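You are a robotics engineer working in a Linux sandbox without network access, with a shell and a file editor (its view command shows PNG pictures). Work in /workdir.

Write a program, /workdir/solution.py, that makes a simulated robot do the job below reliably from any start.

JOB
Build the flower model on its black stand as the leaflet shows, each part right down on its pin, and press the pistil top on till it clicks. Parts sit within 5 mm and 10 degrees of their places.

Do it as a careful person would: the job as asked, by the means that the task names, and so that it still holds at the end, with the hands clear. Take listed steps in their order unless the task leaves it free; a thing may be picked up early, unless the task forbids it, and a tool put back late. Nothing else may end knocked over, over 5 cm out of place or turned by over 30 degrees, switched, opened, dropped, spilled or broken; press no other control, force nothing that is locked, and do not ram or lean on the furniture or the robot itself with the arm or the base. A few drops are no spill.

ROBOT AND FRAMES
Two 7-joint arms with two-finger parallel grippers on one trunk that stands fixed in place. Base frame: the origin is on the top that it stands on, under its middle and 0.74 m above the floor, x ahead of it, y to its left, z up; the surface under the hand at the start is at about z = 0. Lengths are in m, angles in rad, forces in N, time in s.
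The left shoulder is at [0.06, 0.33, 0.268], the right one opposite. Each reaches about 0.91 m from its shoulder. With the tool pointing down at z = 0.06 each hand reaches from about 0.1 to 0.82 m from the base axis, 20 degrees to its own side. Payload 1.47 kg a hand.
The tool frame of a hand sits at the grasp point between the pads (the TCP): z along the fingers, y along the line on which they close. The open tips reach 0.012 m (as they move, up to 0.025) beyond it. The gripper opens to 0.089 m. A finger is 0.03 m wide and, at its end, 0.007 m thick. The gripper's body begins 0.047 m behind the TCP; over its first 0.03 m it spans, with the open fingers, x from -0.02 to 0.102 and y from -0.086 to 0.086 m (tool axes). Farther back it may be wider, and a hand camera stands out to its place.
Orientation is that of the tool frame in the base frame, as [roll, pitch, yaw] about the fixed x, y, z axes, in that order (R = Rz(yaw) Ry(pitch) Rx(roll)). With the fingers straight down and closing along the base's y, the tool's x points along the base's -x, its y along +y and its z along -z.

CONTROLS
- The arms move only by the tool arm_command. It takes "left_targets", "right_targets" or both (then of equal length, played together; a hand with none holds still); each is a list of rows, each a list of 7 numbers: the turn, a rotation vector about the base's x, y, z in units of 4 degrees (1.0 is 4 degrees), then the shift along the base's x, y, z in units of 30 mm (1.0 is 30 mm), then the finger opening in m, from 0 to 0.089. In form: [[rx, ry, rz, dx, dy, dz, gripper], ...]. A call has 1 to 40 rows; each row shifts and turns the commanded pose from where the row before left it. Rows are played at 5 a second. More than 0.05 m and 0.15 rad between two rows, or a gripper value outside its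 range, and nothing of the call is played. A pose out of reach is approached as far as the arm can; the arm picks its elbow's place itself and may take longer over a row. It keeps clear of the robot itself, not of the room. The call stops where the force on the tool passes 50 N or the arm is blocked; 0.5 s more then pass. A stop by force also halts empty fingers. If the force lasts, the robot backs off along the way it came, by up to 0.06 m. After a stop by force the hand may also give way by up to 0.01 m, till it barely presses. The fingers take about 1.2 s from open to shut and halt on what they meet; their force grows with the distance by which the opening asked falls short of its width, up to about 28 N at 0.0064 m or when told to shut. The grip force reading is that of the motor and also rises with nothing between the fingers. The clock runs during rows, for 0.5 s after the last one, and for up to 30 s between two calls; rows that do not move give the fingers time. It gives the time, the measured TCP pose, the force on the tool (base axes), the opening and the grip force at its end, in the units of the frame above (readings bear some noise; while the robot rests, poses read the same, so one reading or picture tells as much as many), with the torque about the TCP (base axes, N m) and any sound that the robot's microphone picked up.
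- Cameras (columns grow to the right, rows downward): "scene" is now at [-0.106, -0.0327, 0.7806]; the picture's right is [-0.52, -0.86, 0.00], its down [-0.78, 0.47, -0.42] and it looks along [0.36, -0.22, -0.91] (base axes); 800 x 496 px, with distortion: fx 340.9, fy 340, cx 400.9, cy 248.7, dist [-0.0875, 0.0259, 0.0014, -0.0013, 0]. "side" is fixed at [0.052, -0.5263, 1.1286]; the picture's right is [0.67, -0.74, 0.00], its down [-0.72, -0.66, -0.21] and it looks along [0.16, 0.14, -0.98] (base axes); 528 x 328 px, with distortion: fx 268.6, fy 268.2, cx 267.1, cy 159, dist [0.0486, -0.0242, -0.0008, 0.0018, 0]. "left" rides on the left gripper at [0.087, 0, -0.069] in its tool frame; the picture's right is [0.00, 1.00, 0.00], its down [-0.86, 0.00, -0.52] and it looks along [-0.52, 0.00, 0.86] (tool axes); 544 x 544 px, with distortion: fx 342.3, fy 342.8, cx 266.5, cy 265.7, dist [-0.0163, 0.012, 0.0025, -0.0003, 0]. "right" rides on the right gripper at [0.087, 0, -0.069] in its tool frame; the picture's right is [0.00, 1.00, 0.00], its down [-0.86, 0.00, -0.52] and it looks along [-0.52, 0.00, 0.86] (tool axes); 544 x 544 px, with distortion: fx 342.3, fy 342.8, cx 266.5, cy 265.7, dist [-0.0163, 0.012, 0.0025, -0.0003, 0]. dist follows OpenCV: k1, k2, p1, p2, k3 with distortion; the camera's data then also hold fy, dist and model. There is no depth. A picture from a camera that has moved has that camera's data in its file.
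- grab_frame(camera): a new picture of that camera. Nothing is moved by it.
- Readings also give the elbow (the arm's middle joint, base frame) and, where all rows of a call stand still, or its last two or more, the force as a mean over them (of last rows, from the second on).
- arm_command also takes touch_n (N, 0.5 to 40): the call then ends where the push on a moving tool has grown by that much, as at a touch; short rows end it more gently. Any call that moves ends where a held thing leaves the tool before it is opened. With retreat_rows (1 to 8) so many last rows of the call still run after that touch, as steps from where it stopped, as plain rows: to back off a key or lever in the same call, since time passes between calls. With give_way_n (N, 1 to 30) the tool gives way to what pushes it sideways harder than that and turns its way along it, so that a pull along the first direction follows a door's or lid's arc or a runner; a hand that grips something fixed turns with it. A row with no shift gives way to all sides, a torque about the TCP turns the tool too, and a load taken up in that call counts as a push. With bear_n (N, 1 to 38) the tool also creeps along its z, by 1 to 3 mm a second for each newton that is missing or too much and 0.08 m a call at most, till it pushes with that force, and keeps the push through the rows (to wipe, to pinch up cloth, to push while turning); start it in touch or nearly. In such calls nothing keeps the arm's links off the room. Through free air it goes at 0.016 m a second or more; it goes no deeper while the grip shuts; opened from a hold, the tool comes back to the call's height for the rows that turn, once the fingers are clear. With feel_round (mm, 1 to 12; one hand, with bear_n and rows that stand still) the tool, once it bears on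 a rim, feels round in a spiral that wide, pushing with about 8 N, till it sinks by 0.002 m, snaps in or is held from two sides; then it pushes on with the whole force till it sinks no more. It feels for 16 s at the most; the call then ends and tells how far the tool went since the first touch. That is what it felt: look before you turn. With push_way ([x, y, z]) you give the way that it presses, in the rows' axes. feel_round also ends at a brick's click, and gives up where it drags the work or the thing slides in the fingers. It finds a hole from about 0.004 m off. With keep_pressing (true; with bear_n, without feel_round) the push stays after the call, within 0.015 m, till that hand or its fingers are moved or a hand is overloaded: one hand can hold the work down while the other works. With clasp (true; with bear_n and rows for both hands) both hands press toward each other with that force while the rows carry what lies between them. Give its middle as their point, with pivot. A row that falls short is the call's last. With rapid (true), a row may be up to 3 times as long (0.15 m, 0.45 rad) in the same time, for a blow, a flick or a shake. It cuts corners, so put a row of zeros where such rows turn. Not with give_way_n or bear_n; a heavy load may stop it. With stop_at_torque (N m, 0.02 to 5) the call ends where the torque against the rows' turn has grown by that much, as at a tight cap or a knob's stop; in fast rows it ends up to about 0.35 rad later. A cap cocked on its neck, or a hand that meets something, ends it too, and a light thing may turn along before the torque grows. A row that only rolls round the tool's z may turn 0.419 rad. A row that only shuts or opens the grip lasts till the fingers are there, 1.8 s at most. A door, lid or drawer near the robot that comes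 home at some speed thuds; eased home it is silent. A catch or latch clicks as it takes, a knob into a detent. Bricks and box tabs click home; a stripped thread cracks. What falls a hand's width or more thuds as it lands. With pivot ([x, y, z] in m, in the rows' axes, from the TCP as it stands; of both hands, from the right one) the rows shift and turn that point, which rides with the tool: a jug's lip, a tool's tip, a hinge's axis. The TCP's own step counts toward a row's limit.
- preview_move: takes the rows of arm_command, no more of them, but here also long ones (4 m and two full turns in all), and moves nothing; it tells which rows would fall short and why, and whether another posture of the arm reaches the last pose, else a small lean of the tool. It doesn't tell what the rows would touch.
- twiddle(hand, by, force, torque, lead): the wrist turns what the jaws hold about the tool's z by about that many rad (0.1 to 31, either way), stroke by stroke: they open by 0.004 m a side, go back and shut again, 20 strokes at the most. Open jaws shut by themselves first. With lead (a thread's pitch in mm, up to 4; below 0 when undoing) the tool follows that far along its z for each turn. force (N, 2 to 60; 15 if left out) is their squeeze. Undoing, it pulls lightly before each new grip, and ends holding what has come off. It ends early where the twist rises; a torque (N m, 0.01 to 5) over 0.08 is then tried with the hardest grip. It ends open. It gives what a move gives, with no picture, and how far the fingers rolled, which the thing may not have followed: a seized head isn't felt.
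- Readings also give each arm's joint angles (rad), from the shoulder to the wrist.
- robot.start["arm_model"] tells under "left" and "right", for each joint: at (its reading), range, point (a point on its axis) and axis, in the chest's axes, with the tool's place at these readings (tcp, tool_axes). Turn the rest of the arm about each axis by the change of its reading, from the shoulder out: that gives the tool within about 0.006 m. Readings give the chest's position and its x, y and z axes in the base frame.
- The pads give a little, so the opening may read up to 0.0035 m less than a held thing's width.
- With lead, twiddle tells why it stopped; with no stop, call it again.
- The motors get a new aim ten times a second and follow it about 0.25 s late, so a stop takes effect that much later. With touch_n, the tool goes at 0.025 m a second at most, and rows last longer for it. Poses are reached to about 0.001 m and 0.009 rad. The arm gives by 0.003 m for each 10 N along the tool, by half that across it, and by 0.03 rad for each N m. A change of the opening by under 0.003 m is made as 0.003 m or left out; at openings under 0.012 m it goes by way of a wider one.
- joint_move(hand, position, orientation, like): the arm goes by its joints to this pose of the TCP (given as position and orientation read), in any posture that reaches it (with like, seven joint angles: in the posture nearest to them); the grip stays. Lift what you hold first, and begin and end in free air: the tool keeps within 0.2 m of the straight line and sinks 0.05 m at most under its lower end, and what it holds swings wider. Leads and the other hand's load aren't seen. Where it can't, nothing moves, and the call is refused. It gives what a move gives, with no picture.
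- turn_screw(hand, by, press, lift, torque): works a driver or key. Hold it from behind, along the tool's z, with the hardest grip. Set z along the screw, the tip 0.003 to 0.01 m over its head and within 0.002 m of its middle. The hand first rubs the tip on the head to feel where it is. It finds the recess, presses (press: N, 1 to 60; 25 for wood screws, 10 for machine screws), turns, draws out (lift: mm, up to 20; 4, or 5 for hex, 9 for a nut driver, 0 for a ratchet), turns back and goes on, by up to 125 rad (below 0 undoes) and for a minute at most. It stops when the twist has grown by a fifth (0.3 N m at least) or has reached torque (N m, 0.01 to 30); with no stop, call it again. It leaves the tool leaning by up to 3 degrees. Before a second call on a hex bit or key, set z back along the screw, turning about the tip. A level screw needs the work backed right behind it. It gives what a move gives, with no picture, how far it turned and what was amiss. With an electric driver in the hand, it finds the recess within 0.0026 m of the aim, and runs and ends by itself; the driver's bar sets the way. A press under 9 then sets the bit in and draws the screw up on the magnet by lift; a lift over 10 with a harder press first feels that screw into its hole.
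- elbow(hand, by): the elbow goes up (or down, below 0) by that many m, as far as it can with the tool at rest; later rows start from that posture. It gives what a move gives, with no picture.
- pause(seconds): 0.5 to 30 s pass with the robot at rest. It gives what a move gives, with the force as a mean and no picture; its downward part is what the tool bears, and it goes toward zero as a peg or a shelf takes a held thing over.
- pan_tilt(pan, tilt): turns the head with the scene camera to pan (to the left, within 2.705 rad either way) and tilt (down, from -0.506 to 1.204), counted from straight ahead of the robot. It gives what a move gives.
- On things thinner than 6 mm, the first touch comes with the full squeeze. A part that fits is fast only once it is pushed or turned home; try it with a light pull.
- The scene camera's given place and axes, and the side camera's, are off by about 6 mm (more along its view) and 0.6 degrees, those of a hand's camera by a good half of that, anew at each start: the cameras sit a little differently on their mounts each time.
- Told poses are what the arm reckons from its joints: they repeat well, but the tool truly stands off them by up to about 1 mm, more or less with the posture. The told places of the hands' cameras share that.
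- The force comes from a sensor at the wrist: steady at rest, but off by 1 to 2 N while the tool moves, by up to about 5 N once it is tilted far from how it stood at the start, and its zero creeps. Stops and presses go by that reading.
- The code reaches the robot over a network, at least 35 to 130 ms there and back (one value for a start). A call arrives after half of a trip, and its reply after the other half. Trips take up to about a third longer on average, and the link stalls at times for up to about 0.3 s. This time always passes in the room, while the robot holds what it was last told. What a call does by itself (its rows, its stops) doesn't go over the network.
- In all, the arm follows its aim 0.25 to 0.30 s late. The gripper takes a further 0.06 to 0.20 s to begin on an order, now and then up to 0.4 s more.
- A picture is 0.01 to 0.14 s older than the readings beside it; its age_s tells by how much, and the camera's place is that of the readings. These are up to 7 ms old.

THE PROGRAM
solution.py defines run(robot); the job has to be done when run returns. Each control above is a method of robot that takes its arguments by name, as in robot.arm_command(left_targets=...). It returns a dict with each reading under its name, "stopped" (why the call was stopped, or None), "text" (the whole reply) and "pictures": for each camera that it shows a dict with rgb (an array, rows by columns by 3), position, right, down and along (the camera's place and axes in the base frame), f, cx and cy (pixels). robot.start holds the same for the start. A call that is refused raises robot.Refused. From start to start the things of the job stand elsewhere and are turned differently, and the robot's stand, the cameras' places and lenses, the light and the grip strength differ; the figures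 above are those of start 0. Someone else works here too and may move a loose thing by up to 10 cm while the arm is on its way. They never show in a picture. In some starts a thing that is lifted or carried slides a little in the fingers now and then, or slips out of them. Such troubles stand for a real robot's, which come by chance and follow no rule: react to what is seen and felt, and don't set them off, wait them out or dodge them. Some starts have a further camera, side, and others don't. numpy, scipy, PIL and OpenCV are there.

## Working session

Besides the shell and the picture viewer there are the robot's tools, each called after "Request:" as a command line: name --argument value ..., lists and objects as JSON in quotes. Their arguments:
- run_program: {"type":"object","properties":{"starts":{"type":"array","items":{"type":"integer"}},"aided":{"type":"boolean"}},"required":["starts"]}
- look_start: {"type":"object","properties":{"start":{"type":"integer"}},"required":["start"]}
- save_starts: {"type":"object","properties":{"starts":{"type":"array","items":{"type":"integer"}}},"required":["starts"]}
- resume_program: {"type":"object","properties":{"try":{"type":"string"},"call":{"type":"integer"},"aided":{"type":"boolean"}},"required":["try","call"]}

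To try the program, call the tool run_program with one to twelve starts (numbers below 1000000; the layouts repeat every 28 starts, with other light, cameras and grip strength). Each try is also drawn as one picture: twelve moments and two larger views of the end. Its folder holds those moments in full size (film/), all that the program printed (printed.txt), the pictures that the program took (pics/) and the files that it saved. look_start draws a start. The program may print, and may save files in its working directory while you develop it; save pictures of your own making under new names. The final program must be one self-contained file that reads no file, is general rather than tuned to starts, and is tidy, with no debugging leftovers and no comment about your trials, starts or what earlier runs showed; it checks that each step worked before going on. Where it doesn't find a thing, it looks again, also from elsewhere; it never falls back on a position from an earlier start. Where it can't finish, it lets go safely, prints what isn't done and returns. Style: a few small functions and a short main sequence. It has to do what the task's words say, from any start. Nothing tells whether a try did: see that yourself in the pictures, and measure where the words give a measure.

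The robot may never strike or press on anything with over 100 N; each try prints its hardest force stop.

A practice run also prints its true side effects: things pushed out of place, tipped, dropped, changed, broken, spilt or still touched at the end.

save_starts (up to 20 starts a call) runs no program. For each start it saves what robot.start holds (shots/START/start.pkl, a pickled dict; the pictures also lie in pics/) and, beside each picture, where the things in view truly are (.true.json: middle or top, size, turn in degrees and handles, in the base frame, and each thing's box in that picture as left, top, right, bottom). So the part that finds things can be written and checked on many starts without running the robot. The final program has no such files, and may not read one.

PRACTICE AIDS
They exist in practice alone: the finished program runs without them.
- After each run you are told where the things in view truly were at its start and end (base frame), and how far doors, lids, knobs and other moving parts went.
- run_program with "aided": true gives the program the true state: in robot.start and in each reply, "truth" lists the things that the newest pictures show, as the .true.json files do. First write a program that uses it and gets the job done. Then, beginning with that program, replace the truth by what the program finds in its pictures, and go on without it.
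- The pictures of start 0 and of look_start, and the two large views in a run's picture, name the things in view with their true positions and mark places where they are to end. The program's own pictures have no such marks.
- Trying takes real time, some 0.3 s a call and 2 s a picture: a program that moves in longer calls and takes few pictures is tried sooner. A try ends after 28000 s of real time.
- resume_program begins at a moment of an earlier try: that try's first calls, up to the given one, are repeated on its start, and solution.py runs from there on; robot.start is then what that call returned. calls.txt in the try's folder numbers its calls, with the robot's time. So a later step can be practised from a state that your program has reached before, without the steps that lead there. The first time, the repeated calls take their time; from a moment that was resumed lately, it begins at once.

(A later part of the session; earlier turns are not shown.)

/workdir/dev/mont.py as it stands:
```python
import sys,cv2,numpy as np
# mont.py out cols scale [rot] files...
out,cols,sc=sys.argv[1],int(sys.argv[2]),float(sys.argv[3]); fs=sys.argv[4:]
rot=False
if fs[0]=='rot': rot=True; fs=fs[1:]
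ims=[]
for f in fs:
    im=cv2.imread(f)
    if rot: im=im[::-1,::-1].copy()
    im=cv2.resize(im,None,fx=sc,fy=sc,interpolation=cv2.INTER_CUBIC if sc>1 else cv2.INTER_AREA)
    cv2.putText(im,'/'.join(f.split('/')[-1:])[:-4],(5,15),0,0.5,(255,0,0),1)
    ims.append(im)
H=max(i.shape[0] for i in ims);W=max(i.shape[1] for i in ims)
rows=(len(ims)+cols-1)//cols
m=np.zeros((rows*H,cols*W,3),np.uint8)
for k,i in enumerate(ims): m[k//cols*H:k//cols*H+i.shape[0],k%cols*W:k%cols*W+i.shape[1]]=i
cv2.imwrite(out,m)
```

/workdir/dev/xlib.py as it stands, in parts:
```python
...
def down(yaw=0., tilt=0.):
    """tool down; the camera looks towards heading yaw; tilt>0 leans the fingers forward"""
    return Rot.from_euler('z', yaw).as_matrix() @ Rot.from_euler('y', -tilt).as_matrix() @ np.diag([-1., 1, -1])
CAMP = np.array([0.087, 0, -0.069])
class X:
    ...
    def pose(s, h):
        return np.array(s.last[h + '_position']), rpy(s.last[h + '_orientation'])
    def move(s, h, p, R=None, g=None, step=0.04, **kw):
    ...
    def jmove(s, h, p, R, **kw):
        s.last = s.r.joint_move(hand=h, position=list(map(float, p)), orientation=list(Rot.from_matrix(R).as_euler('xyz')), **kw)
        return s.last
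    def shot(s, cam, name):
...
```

View /workdir/my/m0.png

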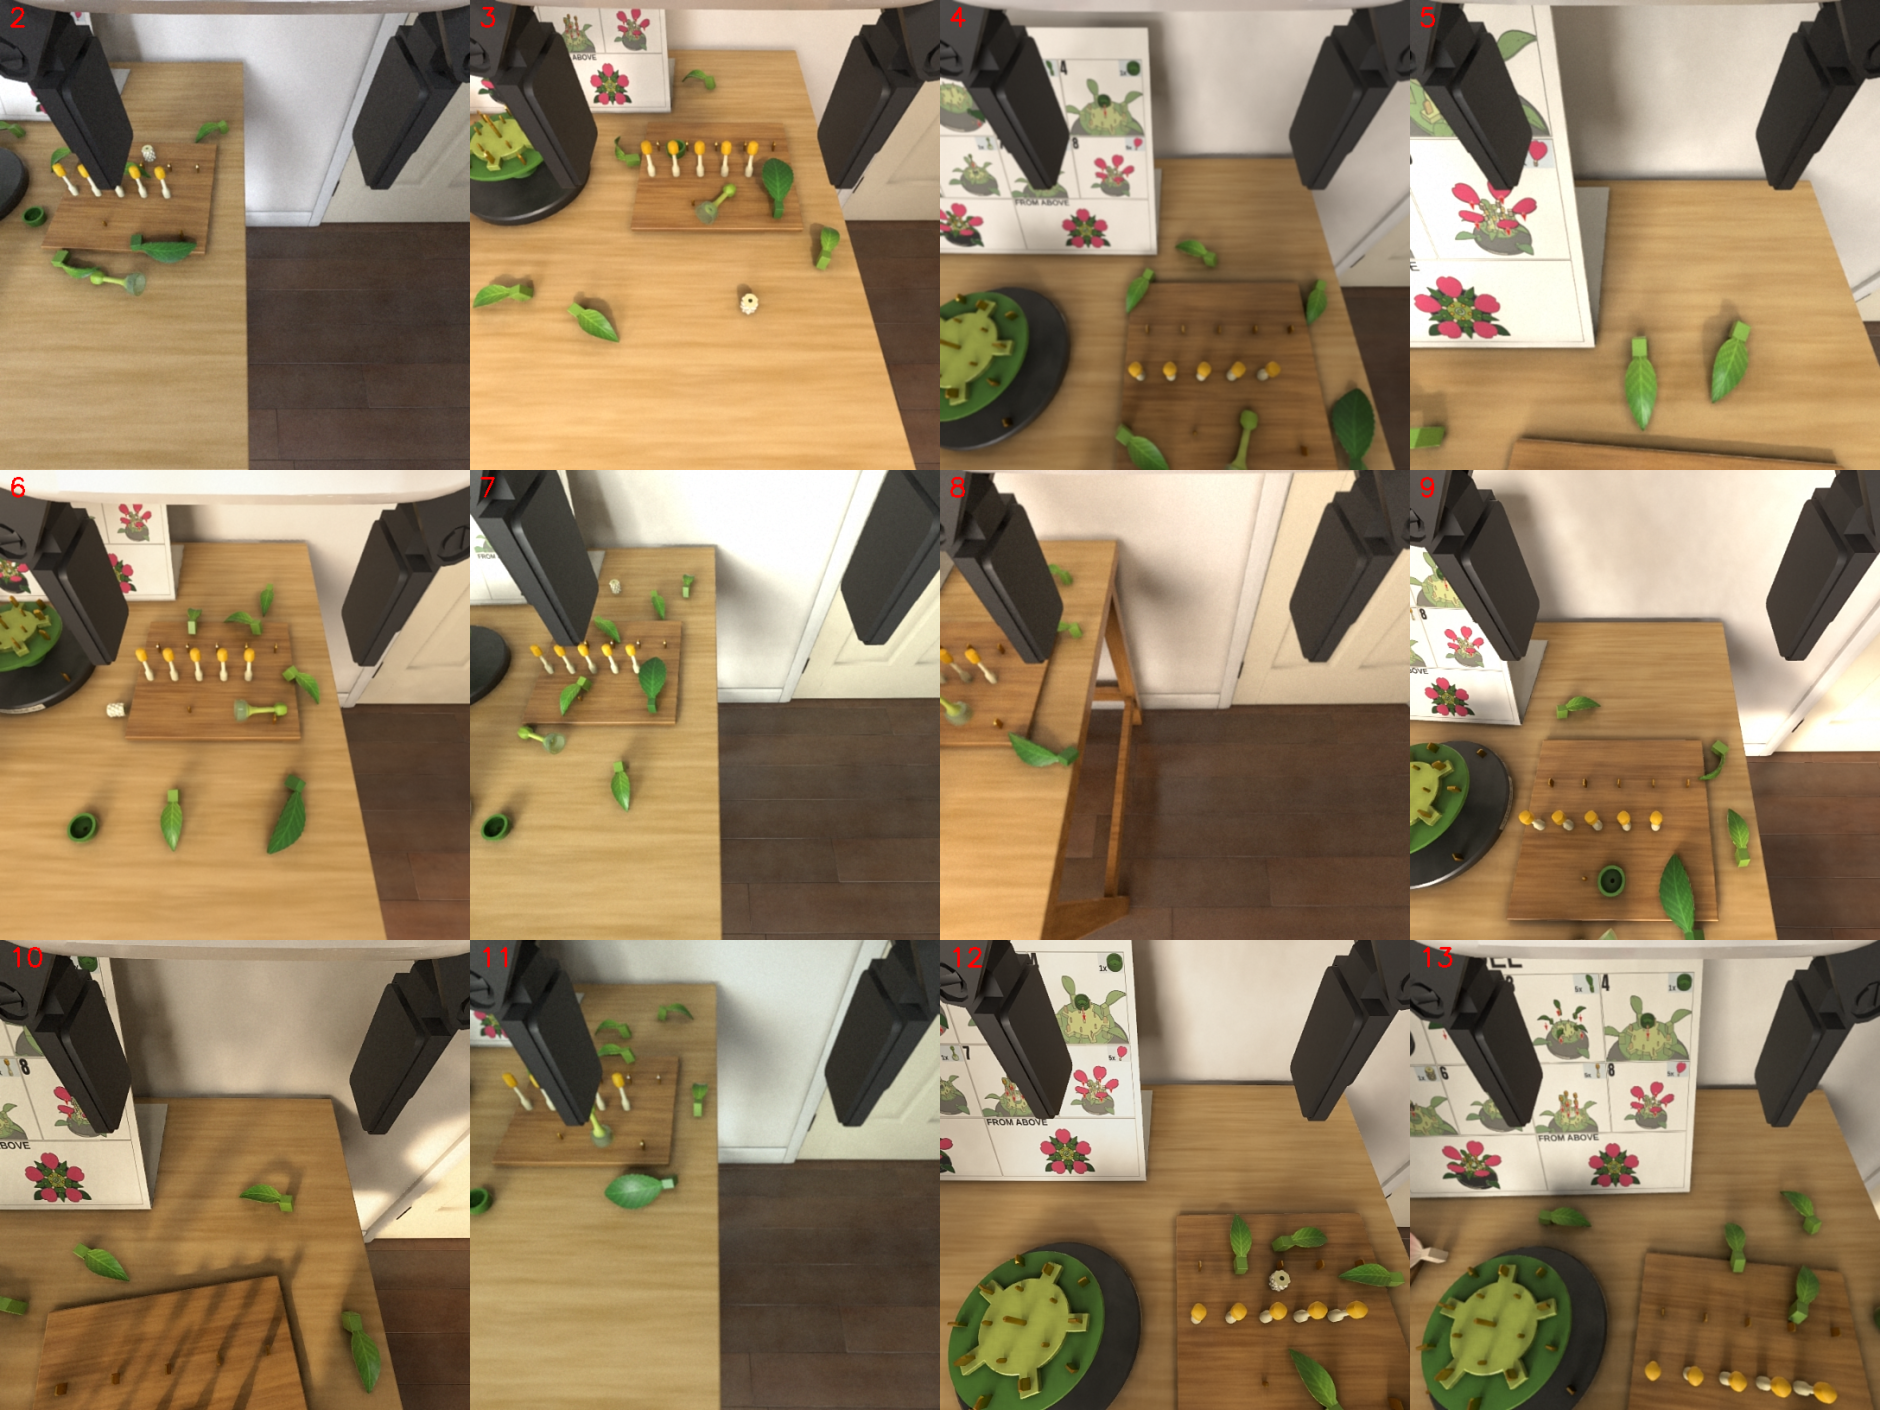

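```bash
cd /workdir
cat > dev/geo.py <<'EOF'
import numpy as np, cv2, pickle
def K(p): return np.array([[p['f'],0,p['cx']],[0,p['fy'],p['cy']],[0,0,1]])
def Rc(p):
    R=np.array([p['right'],p['down'],p['along']]).T
    u,_,vt=np.linalg.svd(R); return u@vt
def ray(p,uv):
    n=cv2.undistortPoints(np.array(uv,float).reshape(-1,1,2),K(p),np.array(p['dist'],float)).reshape(-1,2)
    return np.c_[n,np.ones(len(n))]@Rc(p).T
def onz(p,uv,z):
    d=ray(p,uv); return p['position']+d*((z-p['position'][2])/d[:,2])[:,None]
EOF
python3 -c "
import sys; sys.path.insert(0,'dev')
from geo import *
d=pickle.load(open('shots/12/start.pkl','rb'))
cv2.imwrite('my/a.png',cv2.resize(d['pictures']['scene']['rgb'][:,:,::-1],None,fx=2,fy=2,interpolation=cv2.INTER_CUBIC))
"
```

```text
(no output)
```

View /workdir/my/a.png

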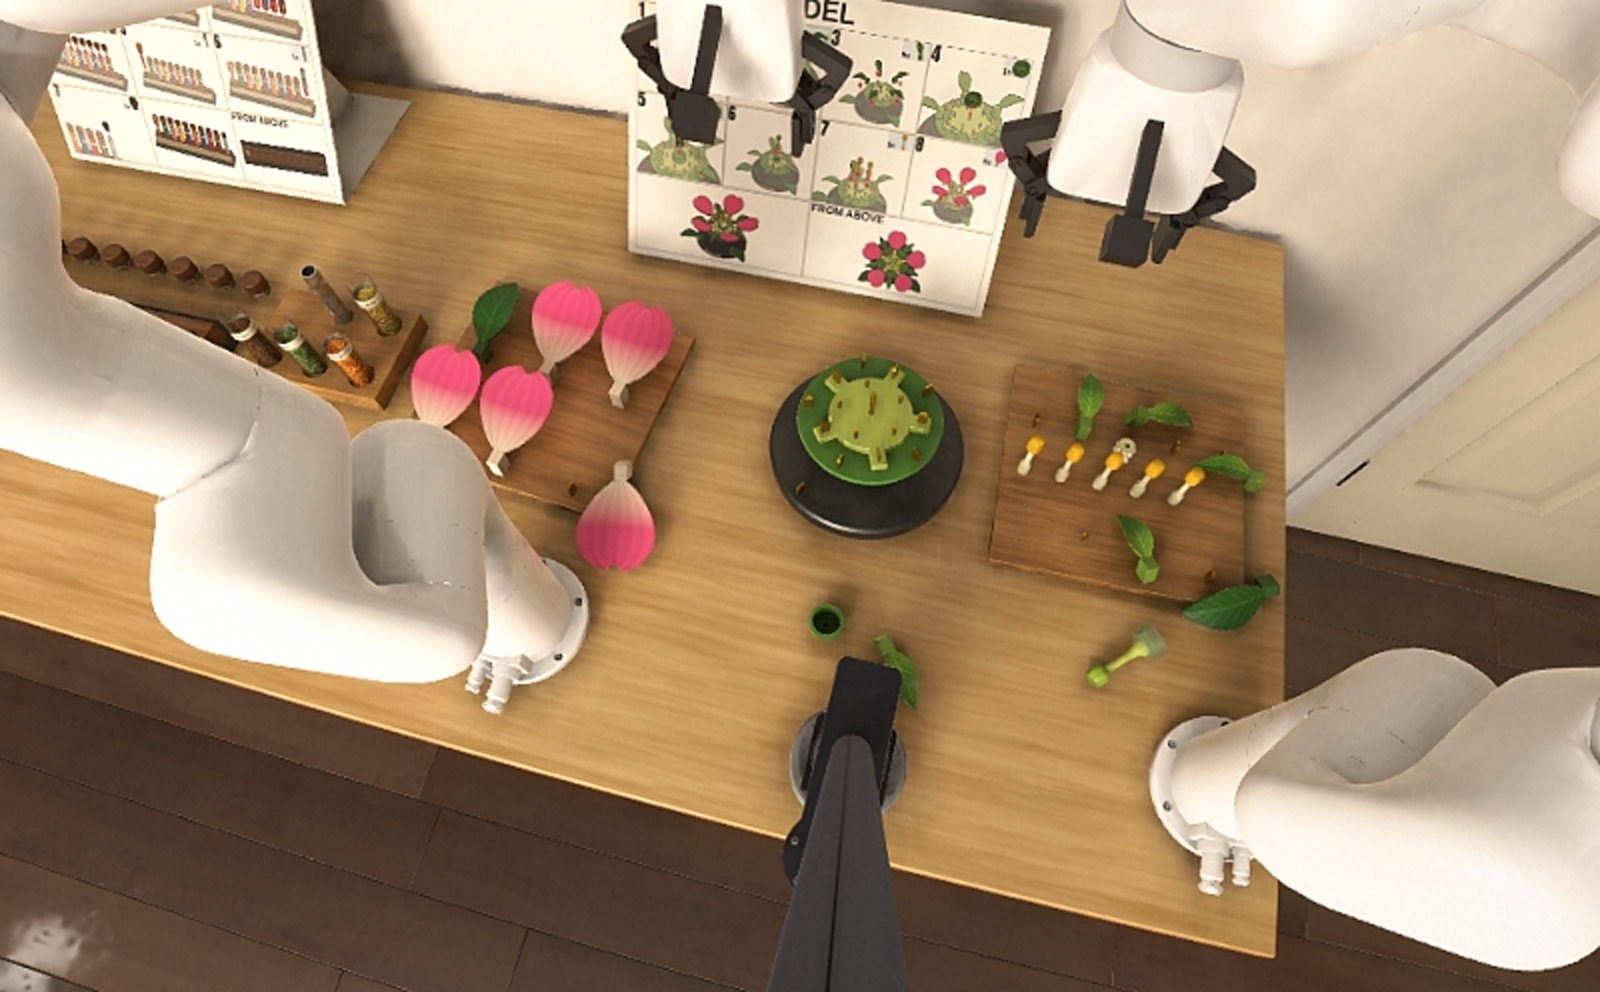

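```bash
cd /workdir; cat >> dev/xlib.py <<'EOF'

class Kin:
    def __init__(s, start, h):
        m = start['arm_model'][h]
        s.at = np.array(m['at']); s.lim = np.array(m['range']); s.pt = np.array(m['point']) + start['chest position']
        s.ax = np.array(m['axis']); s.ax /= np.linalg.norm(s.ax, axis=1)[:, None]
        s.tcp = np.array(m['tcp']) + start['chest position']; s.R0 = Rot.from_matrix(np.array(m['tool_axes']).T).as_matrix()
    def fk(s, q):
        R = np.eye(3); t = np.zeros(3); P = []; A = []
        Rs = Rot.from_rotvec(s.ax * (q - s.at)[:, None]).as_matrix()
        for i in range(7):
            P.append(R @ s.pt[i] + t); A.append(R @ s.ax[i])
            t = t + R @ (s.pt[i] - Rs[i] @ s.pt[i]); R = R @ Rs[i]
        return R @ s.tcp + t, R @ s.R0, np.array(P), np.array(A)
    def ik(s, p, R, q):
        q = np.array(q, float)
        for it in range(80):
            p1, R1, P, A = s.fk(q)
            e = np.r_[p - p1, 0.2 * Rot.from_matrix(R @ R1.T).as_rotvec()]
            if np.linalg.norm(e) < 2e-4: return q
            J = np.r_[np.cross(A, p1 - P).T, 0.2 * A.T]
            dq = J.T @ np.linalg.solve(J @ J.T + 1e-4 * np.eye(6), e)
            q = np.clip(q + dq * min(1, 0.4 / np.abs(dq).max()), s.lim[:, 0] + 0.1, s.lim[:, 1] - 0.1)
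        return None
    def solve(s, p, R, q0):
        best = None
        d = p - s.pt[0]; a = np.arctan2(d[1], d[0]) * s.ax[0][2]
        for seed in [q0] + [[a + b, -0.2, -b, 2.0, 0, 1.4, w] for w in (-2, 0, 2) for b in (0, .8, -.8)]:
            q = s.ik(p, R, seed)
            if q is None: continue
            if s.fk(q)[2][3][2] < 0.35: continue
            c = 0.2 * np.abs(q - q0).sum() + abs(q[2]) + 0.5 * abs(q[4])
            if best is None or c < best[0]: best = (c, q)
        return None if best is None else best[1]

def view(x, h, target, dist, yaw, tilt, name, zs=0.27):
    R = down(yaw, tilt); al = R @ np.array([-0.5176, 0, 0.8556])
    p = np.array(target) - al * dist - R @ CAMP
    k = Kin(x.r.start, h); up = np.array([p[0], p[1], max(p[2], zs)])
    q0 = np.array(x.last[h + '_joint angles'])
    q = k.solve(up, R, q0)
    if q is None or k.ik(p, R, q) is None:
        print(name, 'no ik'); return
    if k.fk(q)[2][4:, 0].max() > 0.5:
        print(name, 'near wall'); return
    p0, R0 = x.pose(h)
    if p0[2] < zs - 0.01: x.move(h, [p0[0], p0[1], zs])
    try:
        x.jmove(h, up, R, like=list(q))
    except x.r.Refused as e:
        print(name, 'refused', e); return
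    print(name, 'like', np.round(q, 2), 'got', x.last[h + '_joint angles'], x.last['clock'])
    x.move(h, p, R)
    x.shot(h, name)
EOF
python3 -c "
import sys; sys.path.insert(0,'dev')
from geo import *
d=pickle.load(open('shots/12/start.pkl','rb'))
p=d['pictures']['scene']
print(onz(p,[[826/2,622/2],[1125/2,657/2],[1125/2,447/2],[865/2,470/2]],0.015))
"
cat dev/xlib.py > solution.py; cat >> solution.py <<'EOF'

def run(robot):
    x = X(robot)
    x.move('left', [0.30, 0.45, 0.36], down(0))
    r = robot.preview_move(right_targets=[[0,0,0,-8,0,-8,0.08]])
    print(r)
    S = [0.318, 0.051, 0.085]
    n = 0
    for yaw, tilt, d in [(0,-0.54,0.2),(1.57,-0.54,0.2),(3.14,-0.54,0.2),(-1.57,-0.54,0.2),(0,0,0.2),(0.8,0,0.2),(1.57,0,0.2),(2.4,0,0.2),(3.14,0,0.2),(-1.57,0,0.2),(-0.8,0,0.2),
                         (0.7,0.6,0.22),(1.2,0.6,0.22),(1.57,0.6,0.22),(2.0,0.6,0.22),(1.57,0.95,0.26),(1.0,0.95,0.26)]:
        view(x, 'right', S, d, yaw, tilt, f'stand_{n:02d}'); n += 1
    for nm, T in [('sepal', [0.418, -0.164, 0.027]), ('stamen', [0.335, -0.2, 0.04])]:
        n = 0
        for yaw, tilt, d in [(0,-0.54,0.16),(0,0,0.16),(1.57,0,0.16),(3.14,0,0.16),(-1.57,0,0.16),(0.8,0.3,0.17),(1.57,0.5,0.18),(-0.8,0.3,0.17),(0,0.5,0.18)]:
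            view(x, 'right', T, d, yaw, tilt, f'{nm}_{n:02d}', 0.2); n += 1
EOF
```

```text
[[ 0.12632824  0.0470434   0.015     ]
 [ 0.15837448 -0.2307664   0.015     ]
 [ 0.38173168 -0.21229662  0.015     ]
 [ 0.29042633  0.04484438  0.015     ]]
```

Request:
run_program --starts '[12]'

```text
start 12: the program ran to its end; ended at 169 s after 121 calls; force stops 0; side effects: none; picture: runs/004_start12/film.png
truly, at the start (base frame, m): flower model stand middle [0.318, 0.051, 0.058], turned -178.0 degrees; model leaf middle [0.367, 0.478, 0.029], turned -5.0 degrees; model leaf middle [0.241, -0.328, 0.009], turned 110.0 degrees; narrow sepal middle [0.271, -0.228, 0.02], turned 29.0 degrees; model petal middle [0.254, 0.489, 0.036], turned -5.0 degrees; stamen middle [0.331, -0.111, 0.042], turned -89.0 degrees; narrow sepal middle [0.418, -0.164, 0.027], turned 1.0 degrees; model petal middle [0.246, 0.406, 0.036], turned -5.0 degrees; stamen middle [0.332, -0.15, 0.042], turned -89.0 degrees; narrow sepal middle [0.377, -0.32, 0.014], turned 88.0 degrees; model petal middle [0.184, 0.274, 0.011], turned -169.0 degrees; stamen middle [0.333, -0.189, 0.042], turned -89.0 degrees; narrow sepal middle [0.42, -0.248, 0.02], turned -82.0 degrees; model petal middle [0.361, 0.395, 0.036], turned -5.0 degrees; stamen middle [0.334, -0.228, 0.042], turned -89.0 degrees; narrow sepal middle [0.093, -0.027, 0.01], turned -141.0 degrees
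truly, at the end (base frame, m): flower model stand middle [0.318, 0.051, 0.058], turned -178.0 degrees; model leaf middle [0.367, 0.478, 0.029], turned -5.0 degrees; model leaf middle [0.241, -0.328, 0.009], turned 110.0 degrees; narrow sepal middle [0.271, -0.228, 0.02], turned 29.0 degrees; model petal middle [0.254, 0.489, 0.036], turned -5.0 degrees; stamen middle [0.331, -0.111, 0.042], turned -89.0 degrees; narrow sepal middle [0.418, -0.164, 0.027], turned 1.0 degrees; model petal middle [0.246, 0.406, 0.036], turned -5.0 degrees; stamen middle [0.332, -0.15, 0.042], turned -89.0 degrees; narrow sepal middle [0.377, -0.32, 0.014], turned 88.0 degrees; model petal middle [0.184, 0.274, 0.011], turned -169.0 degrees; stamen middle [0.333, -0.189, 0.042], turned -89.0 degrees; narrow sepal middle [0.42, -0.248, 0.02], turned -82.0 degrees; model petal middle [0.361, 0.395, 0.036], turned -5.0 degrees; stamen middle [0.334, -0.228, 0.042], turned -89.0 degrees; narrow sepal middle [0.093, -0.027, 0.01], turned -141.0 degrees
.03 -0.14  2.09  0.15  1.55 -2.9 ] got [0.41, 0.021, -0.122, 2.091, 0.148, 1.55, -2.897] 132.9
move right [ 0.3735 -0.2     0.0961] err [ 0.0005 -0.0009 -0.0005] 0.31 None [0.398, 0.19, -0.108, 2.211, 0.175, 1.272, -2.951]
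move right [ 0.374  -0.2009  0.2   ] err [-0.0005  0.0002  0.0007] 0.46 None [0.386, 0.023, -0.101, 2.087, 0.147, 1.552, -2.897]
stamen_01 like [ 0.46 -0.54 -0.03  2.62 -0.02  1.06 -2.69] got [0.466, -0.534, -0.024, 2.616, -0.019, 1.059, -2.686] 136.8
move right [ 0.3392 -0.2     0.1079] err [-0.0002 -0.0008  0.0002] 0.46 None [0.476, -0.354, -0.049, 2.772, -0.017, 0.728, -2.697]
move right [ 0.339  -0.2008  0.2   ] err [-0.0002 -0.0005 -0.0007] 0.31 None [0.482, -0.541, -0.047, 2.623, -0.023, 1.058, -2.69]
stamen_02 like [ 0.45 -0.54  0.    2.62  0.    1.06  2.02] got [0.428, -0.545, 0.024, 2.623, 0.014, 1.061, 2.016] 145.2
move right [ 0.335  -0.1958  0.1079] err [-0.0009 -0.0001 -0.0001] 0.15 None [0.414, -0.363, 0.045, 2.78, 0.023, 0.726, 2.011]
move right [ 0.3341 -0.1959  0.2   ] err [0.0008 0.0004 0.0005] 0.24 None [0.431, -0.548, 0.023, 2.625, 0.012, 1.063, 2.018]
stamen_03 like [ 0.4  -0.57  0.05  2.64  0.03  1.07  0.42] got [0.393, -0.567, 0.051, 2.639, 0.03, 1.07, 0.424] 150.4
move right [ 0.3308 -0.2     0.1079] err [ 0.0003 -0.0003  0.0004] 0.3 None [0.387, -0.384, 0.065, 2.796, 0.033, 0.73, 0.417]
move right [ 0.3311 -0.2003  0.2   ] err [-0.0006 -0.0002 -0.0005] 0.29 None [0.384, -0.574, 0.059, 2.644, 0.035, 1.066, 0.414]
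stamen_04 like [ 0.33 -0.56  0.09  2.63  0.05  1.07 -1.19] got [0.344, -0.56, 0.077, 2.634, 0.049, 1.066, -1.19] 155.4
move right [ 0.335  -0.2042  0.1079] err [-0.0002 -0.0002 -0.0001] 0.4 None [0.346, -0.377, 0.089, 2.794, 0.052, 0.724, -1.176]
stamen_05 no ik
move right [ 0.3348 -0.2044  0.2   ] err [0. 0. 0.] 0.11 None [0.349, -0.564, 0.072, 2.635, 0.045, 1.066, -1.178]
stamen_06 like [ 0.02 -0.64 -0.07  2.74  0.51  1.11  1.28] got [0.0, -0.635, -0.059, 2.74, 0.524, 1.121, 1.276] 161.6
move right [ 0.335  -0.2462  0.1116] err [-0.0005 -0.0003 -0.0004] 0.3 None [0.059, -0.428, -0.068, 2.866, 0.665, 0.82, 1.073]
move right [ 0.3345 -0.2465  0.2   ] err [-0.0001 -0.0001  0.0001] 0.18 None [-0.009, -0.644, -0.049, 2.744, 0.524, 1.119, 1.271]
stamen_07 like [ 0.76 -0.61 -0.04  2.69 -0.37  1.08 -1.43] got [0.763, -0.6, -0.035, 2.683, -0.363, 1.082, -1.433] 168.0
move right [ 0.3186 -0.1831  0.1127] err [-0.0003 -0.0007  0.0002] 0.29 None [0.714, -0.421, -0.033, 2.827, -0.461, 0.766, -1.316]
stamen_08 no ik
```

```bash
cd /workdir; R=runs/004_start12; grep -v '^move' $R/printed.txt | cut -c1-500;  python3 dev/mont.py my/a.png 4 0.9 rot $R/stand_??.png
```

```text
{'stopped': None, 'text': 'every row is in reach', 'every row is in reach': '', 'pictures': {}}
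stand_00 like [ 0.85  0.35 -0.16  1.48  0.39  1.73 -2.47] got [0.841, 0.347, -0.141, 1.487, 0.389, 1.73, -2.468] 3.9
stand_01 like [ 1.06  0.5   0.12  1.24 -0.27  1.9   2.72] got [1.1, 0.499, 0.056, 1.246, -0.248, 1.892, 2.709] 13.0
stand_02 like [ 1.14 -0.25  0.12  2.29 -0.58  1.01  1.55] got [1.11, -0.253, 0.152, 2.285, -0.571, 1.011, 1.548] 17.5
stand_03 like [ 0.81 -0.42 -0.02  2.48  0.54  0.76 -1.12] got [0.808, -0.422, -0.026, 2.482, 0.546, 0.757, -1.127] 23.7
stand_04 like [ 1.02 -0.09 -0.01  2.02 -0.    1.21 -2.14] got [0.96, -0.086, 0.045, 2.014, 0.005, 1.213, -2.142] 28.1
stand_05 no ik
stand_06 like [ 0.91 -0.1   0.04  2.03  0.    1.21  2.52] got [0.81, -0.103, 0.14, 2.033, 0.014, 1.208, 2.519] 36.7
stand_07 like [ 0.96 -0.06 -0.02  1.99 -0.    1.21  1.68] got [0.799, -0.061, 0.136, 1.99, 0.01, 1.215, 1.672] 40.9
stand_08 like [ 0.89 -0.02  0.06  1.95  0.    1.22  0.95] got [0.789, -0.023, 0.155, 1.944, 0.005, 1.222, 0.941] 44.9
stand_09 like [ 0.92 -0.01  0.08  1.93  0.    1.22 -0.58] got [0.789, -0.01, 0.204, 1.93, 0.005, 1.222, -0.579] 49.8
stand_10 like [ 0.97 -0.04  0.04  1.97  0.    1.22 -1.33] got [0.78, -0.044, 0.227, 1.967, 0.012, 1.218, -1.344] 53.9
stand_11 like [ 1.04 -0.75  0.09  2.77 -0.31  0.59 -2.51] got [1.049, -0.747, 0.079, 2.765, -0.326, 0.593, -2.496] 58.5
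stand_12 like [ 0.88 -0.76 -0.02  2.78  0.33  0.58  2.57] got [0.86, -0.764, -0.003, 2.784, 0.346, 0.574, 2.562] 67.3
stand_13 like [ 0.85 -0.58 -0.18  2.6   0.52  0.78  1.93] got [0.803, -0.576, -0.147, 2.604, 0.55, 0.796, 1.909] 71.3
stand_14 like [ 0.61 -0.25 -0.1   2.28  0.64  1.14  1.37] got [0.583, -0.251, -0.073, 2.281, 0.644, 1.143, 1.367] 75.4
stand_15 like [ 0.39 -0.71 -0.14  2.77  1.    1.03  1.31] got [0.394, -0.712, -0.141, 2.775, 1.004, 1.031, 1.316] 79.2
stand_16 no ik
sepal_00 near wall
sepal_01 like [ 0.49 -0.2  -0.06  2.34 -0.02  1.   -2.7 ] got [0.538, -0.204, -0.103, 2.34, -0.023, 1.007, -2.69] 86.9
sepal_02 like [ 0.44 -0.21  0.    2.35  0.    1.    2.02] got [0.386, -0.208, 0.052, 2.347, 0.016, 1.005, 2.004] 95.5
sepal_03 like [ 0.4  -0.23  0.04  2.37  0.01  1.    0.43] got [0.426, -0.229, 0.012, 2.365, 0.0, 1.007, 0.436] 100.5
sepal_04 like [ 0.34 -0.22  0.08  2.36  0.02  1.   -1.16] got [0.363, -0.223, 0.059, 2.363, 0.016, 1.002, -1.162] 105.5
sepal_05 like [ 0.34 -0.49  0.02  2.67  0.21  0.69  2.55] got [0.326, -0.487, 0.037, 2.672, 0.22, 0.695, 2.552] 112.9
sepal_06 like [ 0.14 -0.31 -0.06  2.5   0.58  0.99  1.31] got [0.127, -0.305, -0.056, 2.499, 0.586, 0.993, 1.309] 117.7
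sepal_07 like [ 0.66 -0.27 -0.02  2.43 -0.37  0.97 -1.49] got [0.644, -0.272, -0.003, 2.435, -0.365, 0.972, -1.497] 124.2
sepal_08 like [ 0.5  -0.66  0.09  2.85 -0.41  0.56 -2.25] got [0.499, -0.66, 0.098, 2.855, -0.408, 0.56, -2.248] 128.3
stamen_00 like [ 0.42  0.03 -0.14  2.09  0.15  1.55 -2.9 ] got [0.41, 0.021, -0.122, 2.091, 0.148, 1.55, -2.897] 132.9
stamen_01 like [ 0.46 -0.54 -0.03  2.62 -0.02  1.06 -2.69] got [0.466, -0.534, -0.024, 2.616, -0.019, 1.059, -2.686] 136.8
stamen_02 like [ 0.45 -0.54  0.    2.62  0.    1.06  2.02] got [0.428, -0.545, 0.024, 2.623, 0.014, 1.061, 2.016] 145.2
stamen_03 like [ 0.4  -0.57  0.05  2.64  0.03  1.07  0.42] got [0.393, -0.567, 0.051, 2.639, 0.03, 1.07, 0.424] 150.4
stamen_04 like [ 0.33 -0.56  0.09  2.63  0.05  1.07 -1.19] got [0.344, -0.56, 0.077, 2.634, 0.049, 1.066, -1.19] 155.4
stamen_05 no ik
stamen_06 like [ 0.02 -0.64 -0.07  2.74  0.51  1.11  1.28] got [0.0, -0.635, -0.059, 2.74, 0.524, 1.121, 1.276] 161.6
stamen_07 like [ 0.76 -0.61 -0.04  2.69 -0.37  1.08 -1.43] got [0.763, -0.6, -0.035, 2.683, -0.363, 1.082, -1.433] 168.0
stamen_08 no ik
```

View /workdir/my/a.png

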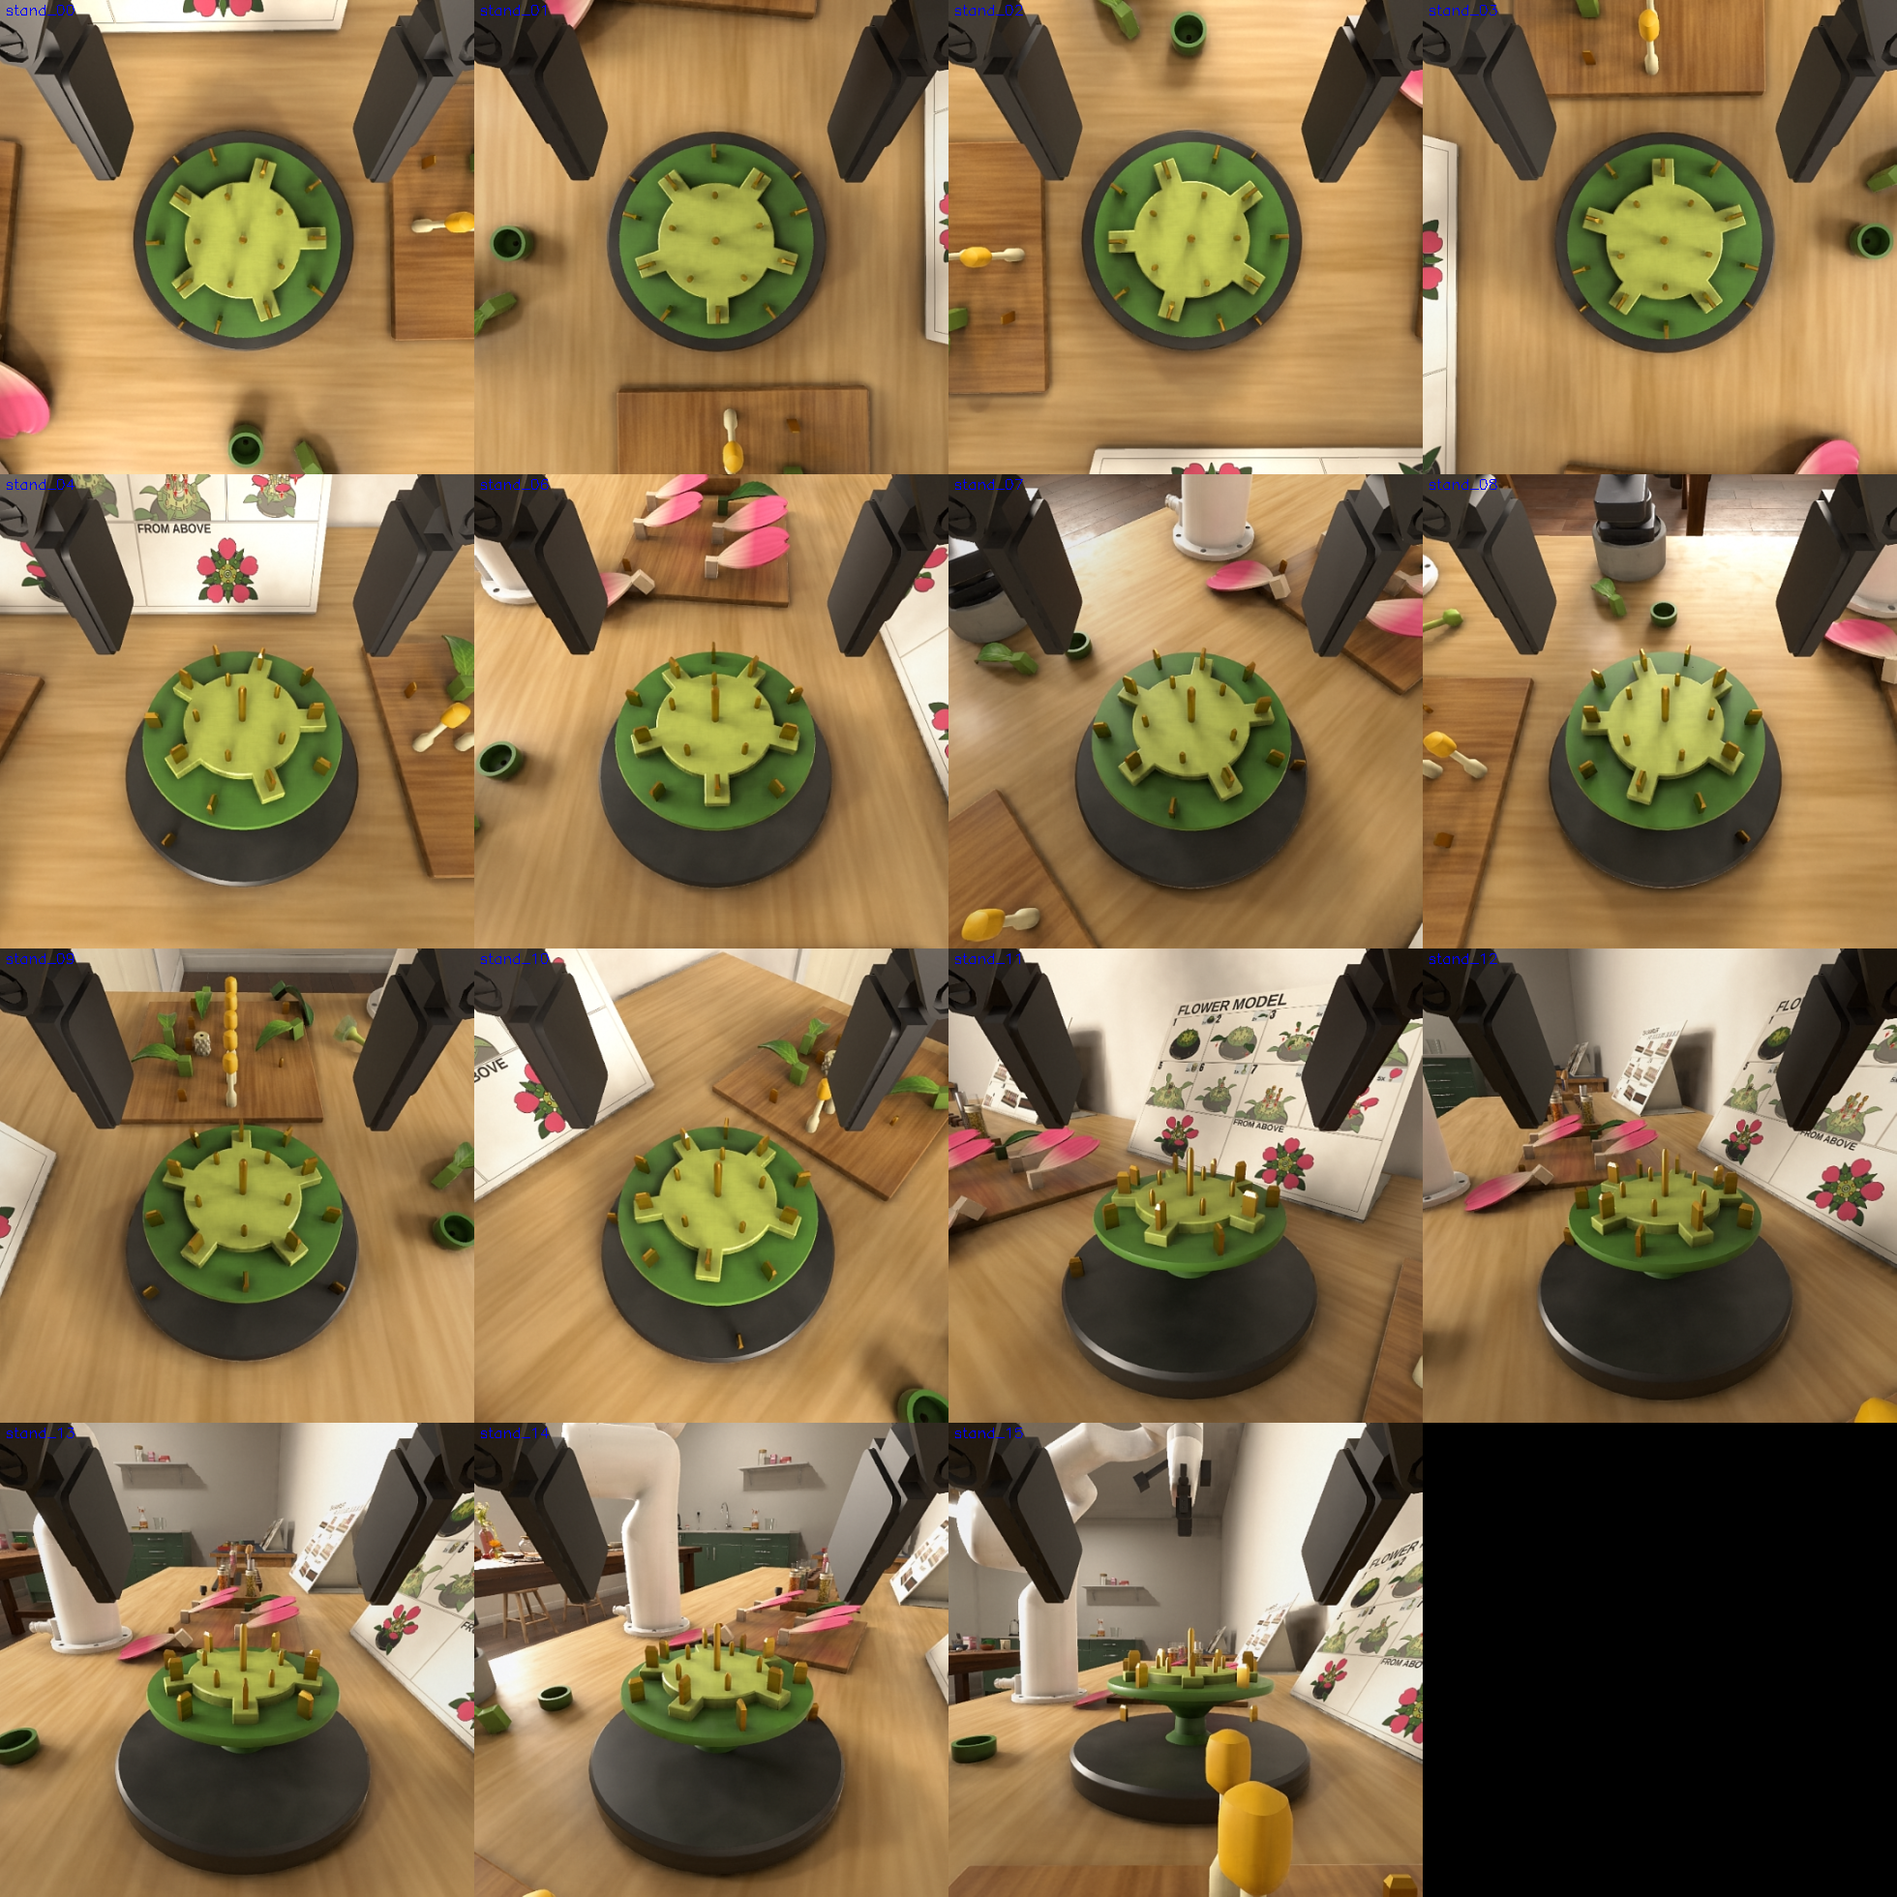

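```bash
cd /workdir; R=runs/004_start12; cat > dev/crop.py <<'EOF'
import sys,cv2,numpy as np
# crop.py out cols scale x0 y0 x1 y1 files   (coordinates in the picture turned by 180 degrees)
out,cols,sc=sys.argv[1],int(sys.argv[2]),float(sys.argv[3]); x0,y0,x1,y1=map(int,sys.argv[4:8]); fs=sys.argv[8:]
ims=[]
for f in fs:
    im=cv2.imread(f)[::-1,::-1][y0:y1,x0:x1].copy()
    im=cv2.resize(im,None,fx=sc,fy=sc,interpolation=cv2.INTER_CUBIC)
    cv2.putText(im,f.split('/')[-1][:-4],(5,15),0,0.5,(255,0,0),1)
    ims.append(im)
H,W=ims[0].shape[:2]
rows=(len(ims)+cols-1)//cols
m=np.zeros((rows*H,cols*W,3),np.uint8)
for k,i in enumerate(ims): m[k//cols*H:k//cols*H+H,k%cols*W:k%cols*W+W]=i
cv2.imwrite(out,m)
EOF
python3 dev/crop.py my/a.png 3 2 130 150 430 410 $R/sepal_0[1-8].png $R/stamen_06.png
```

```text
(no output)
```

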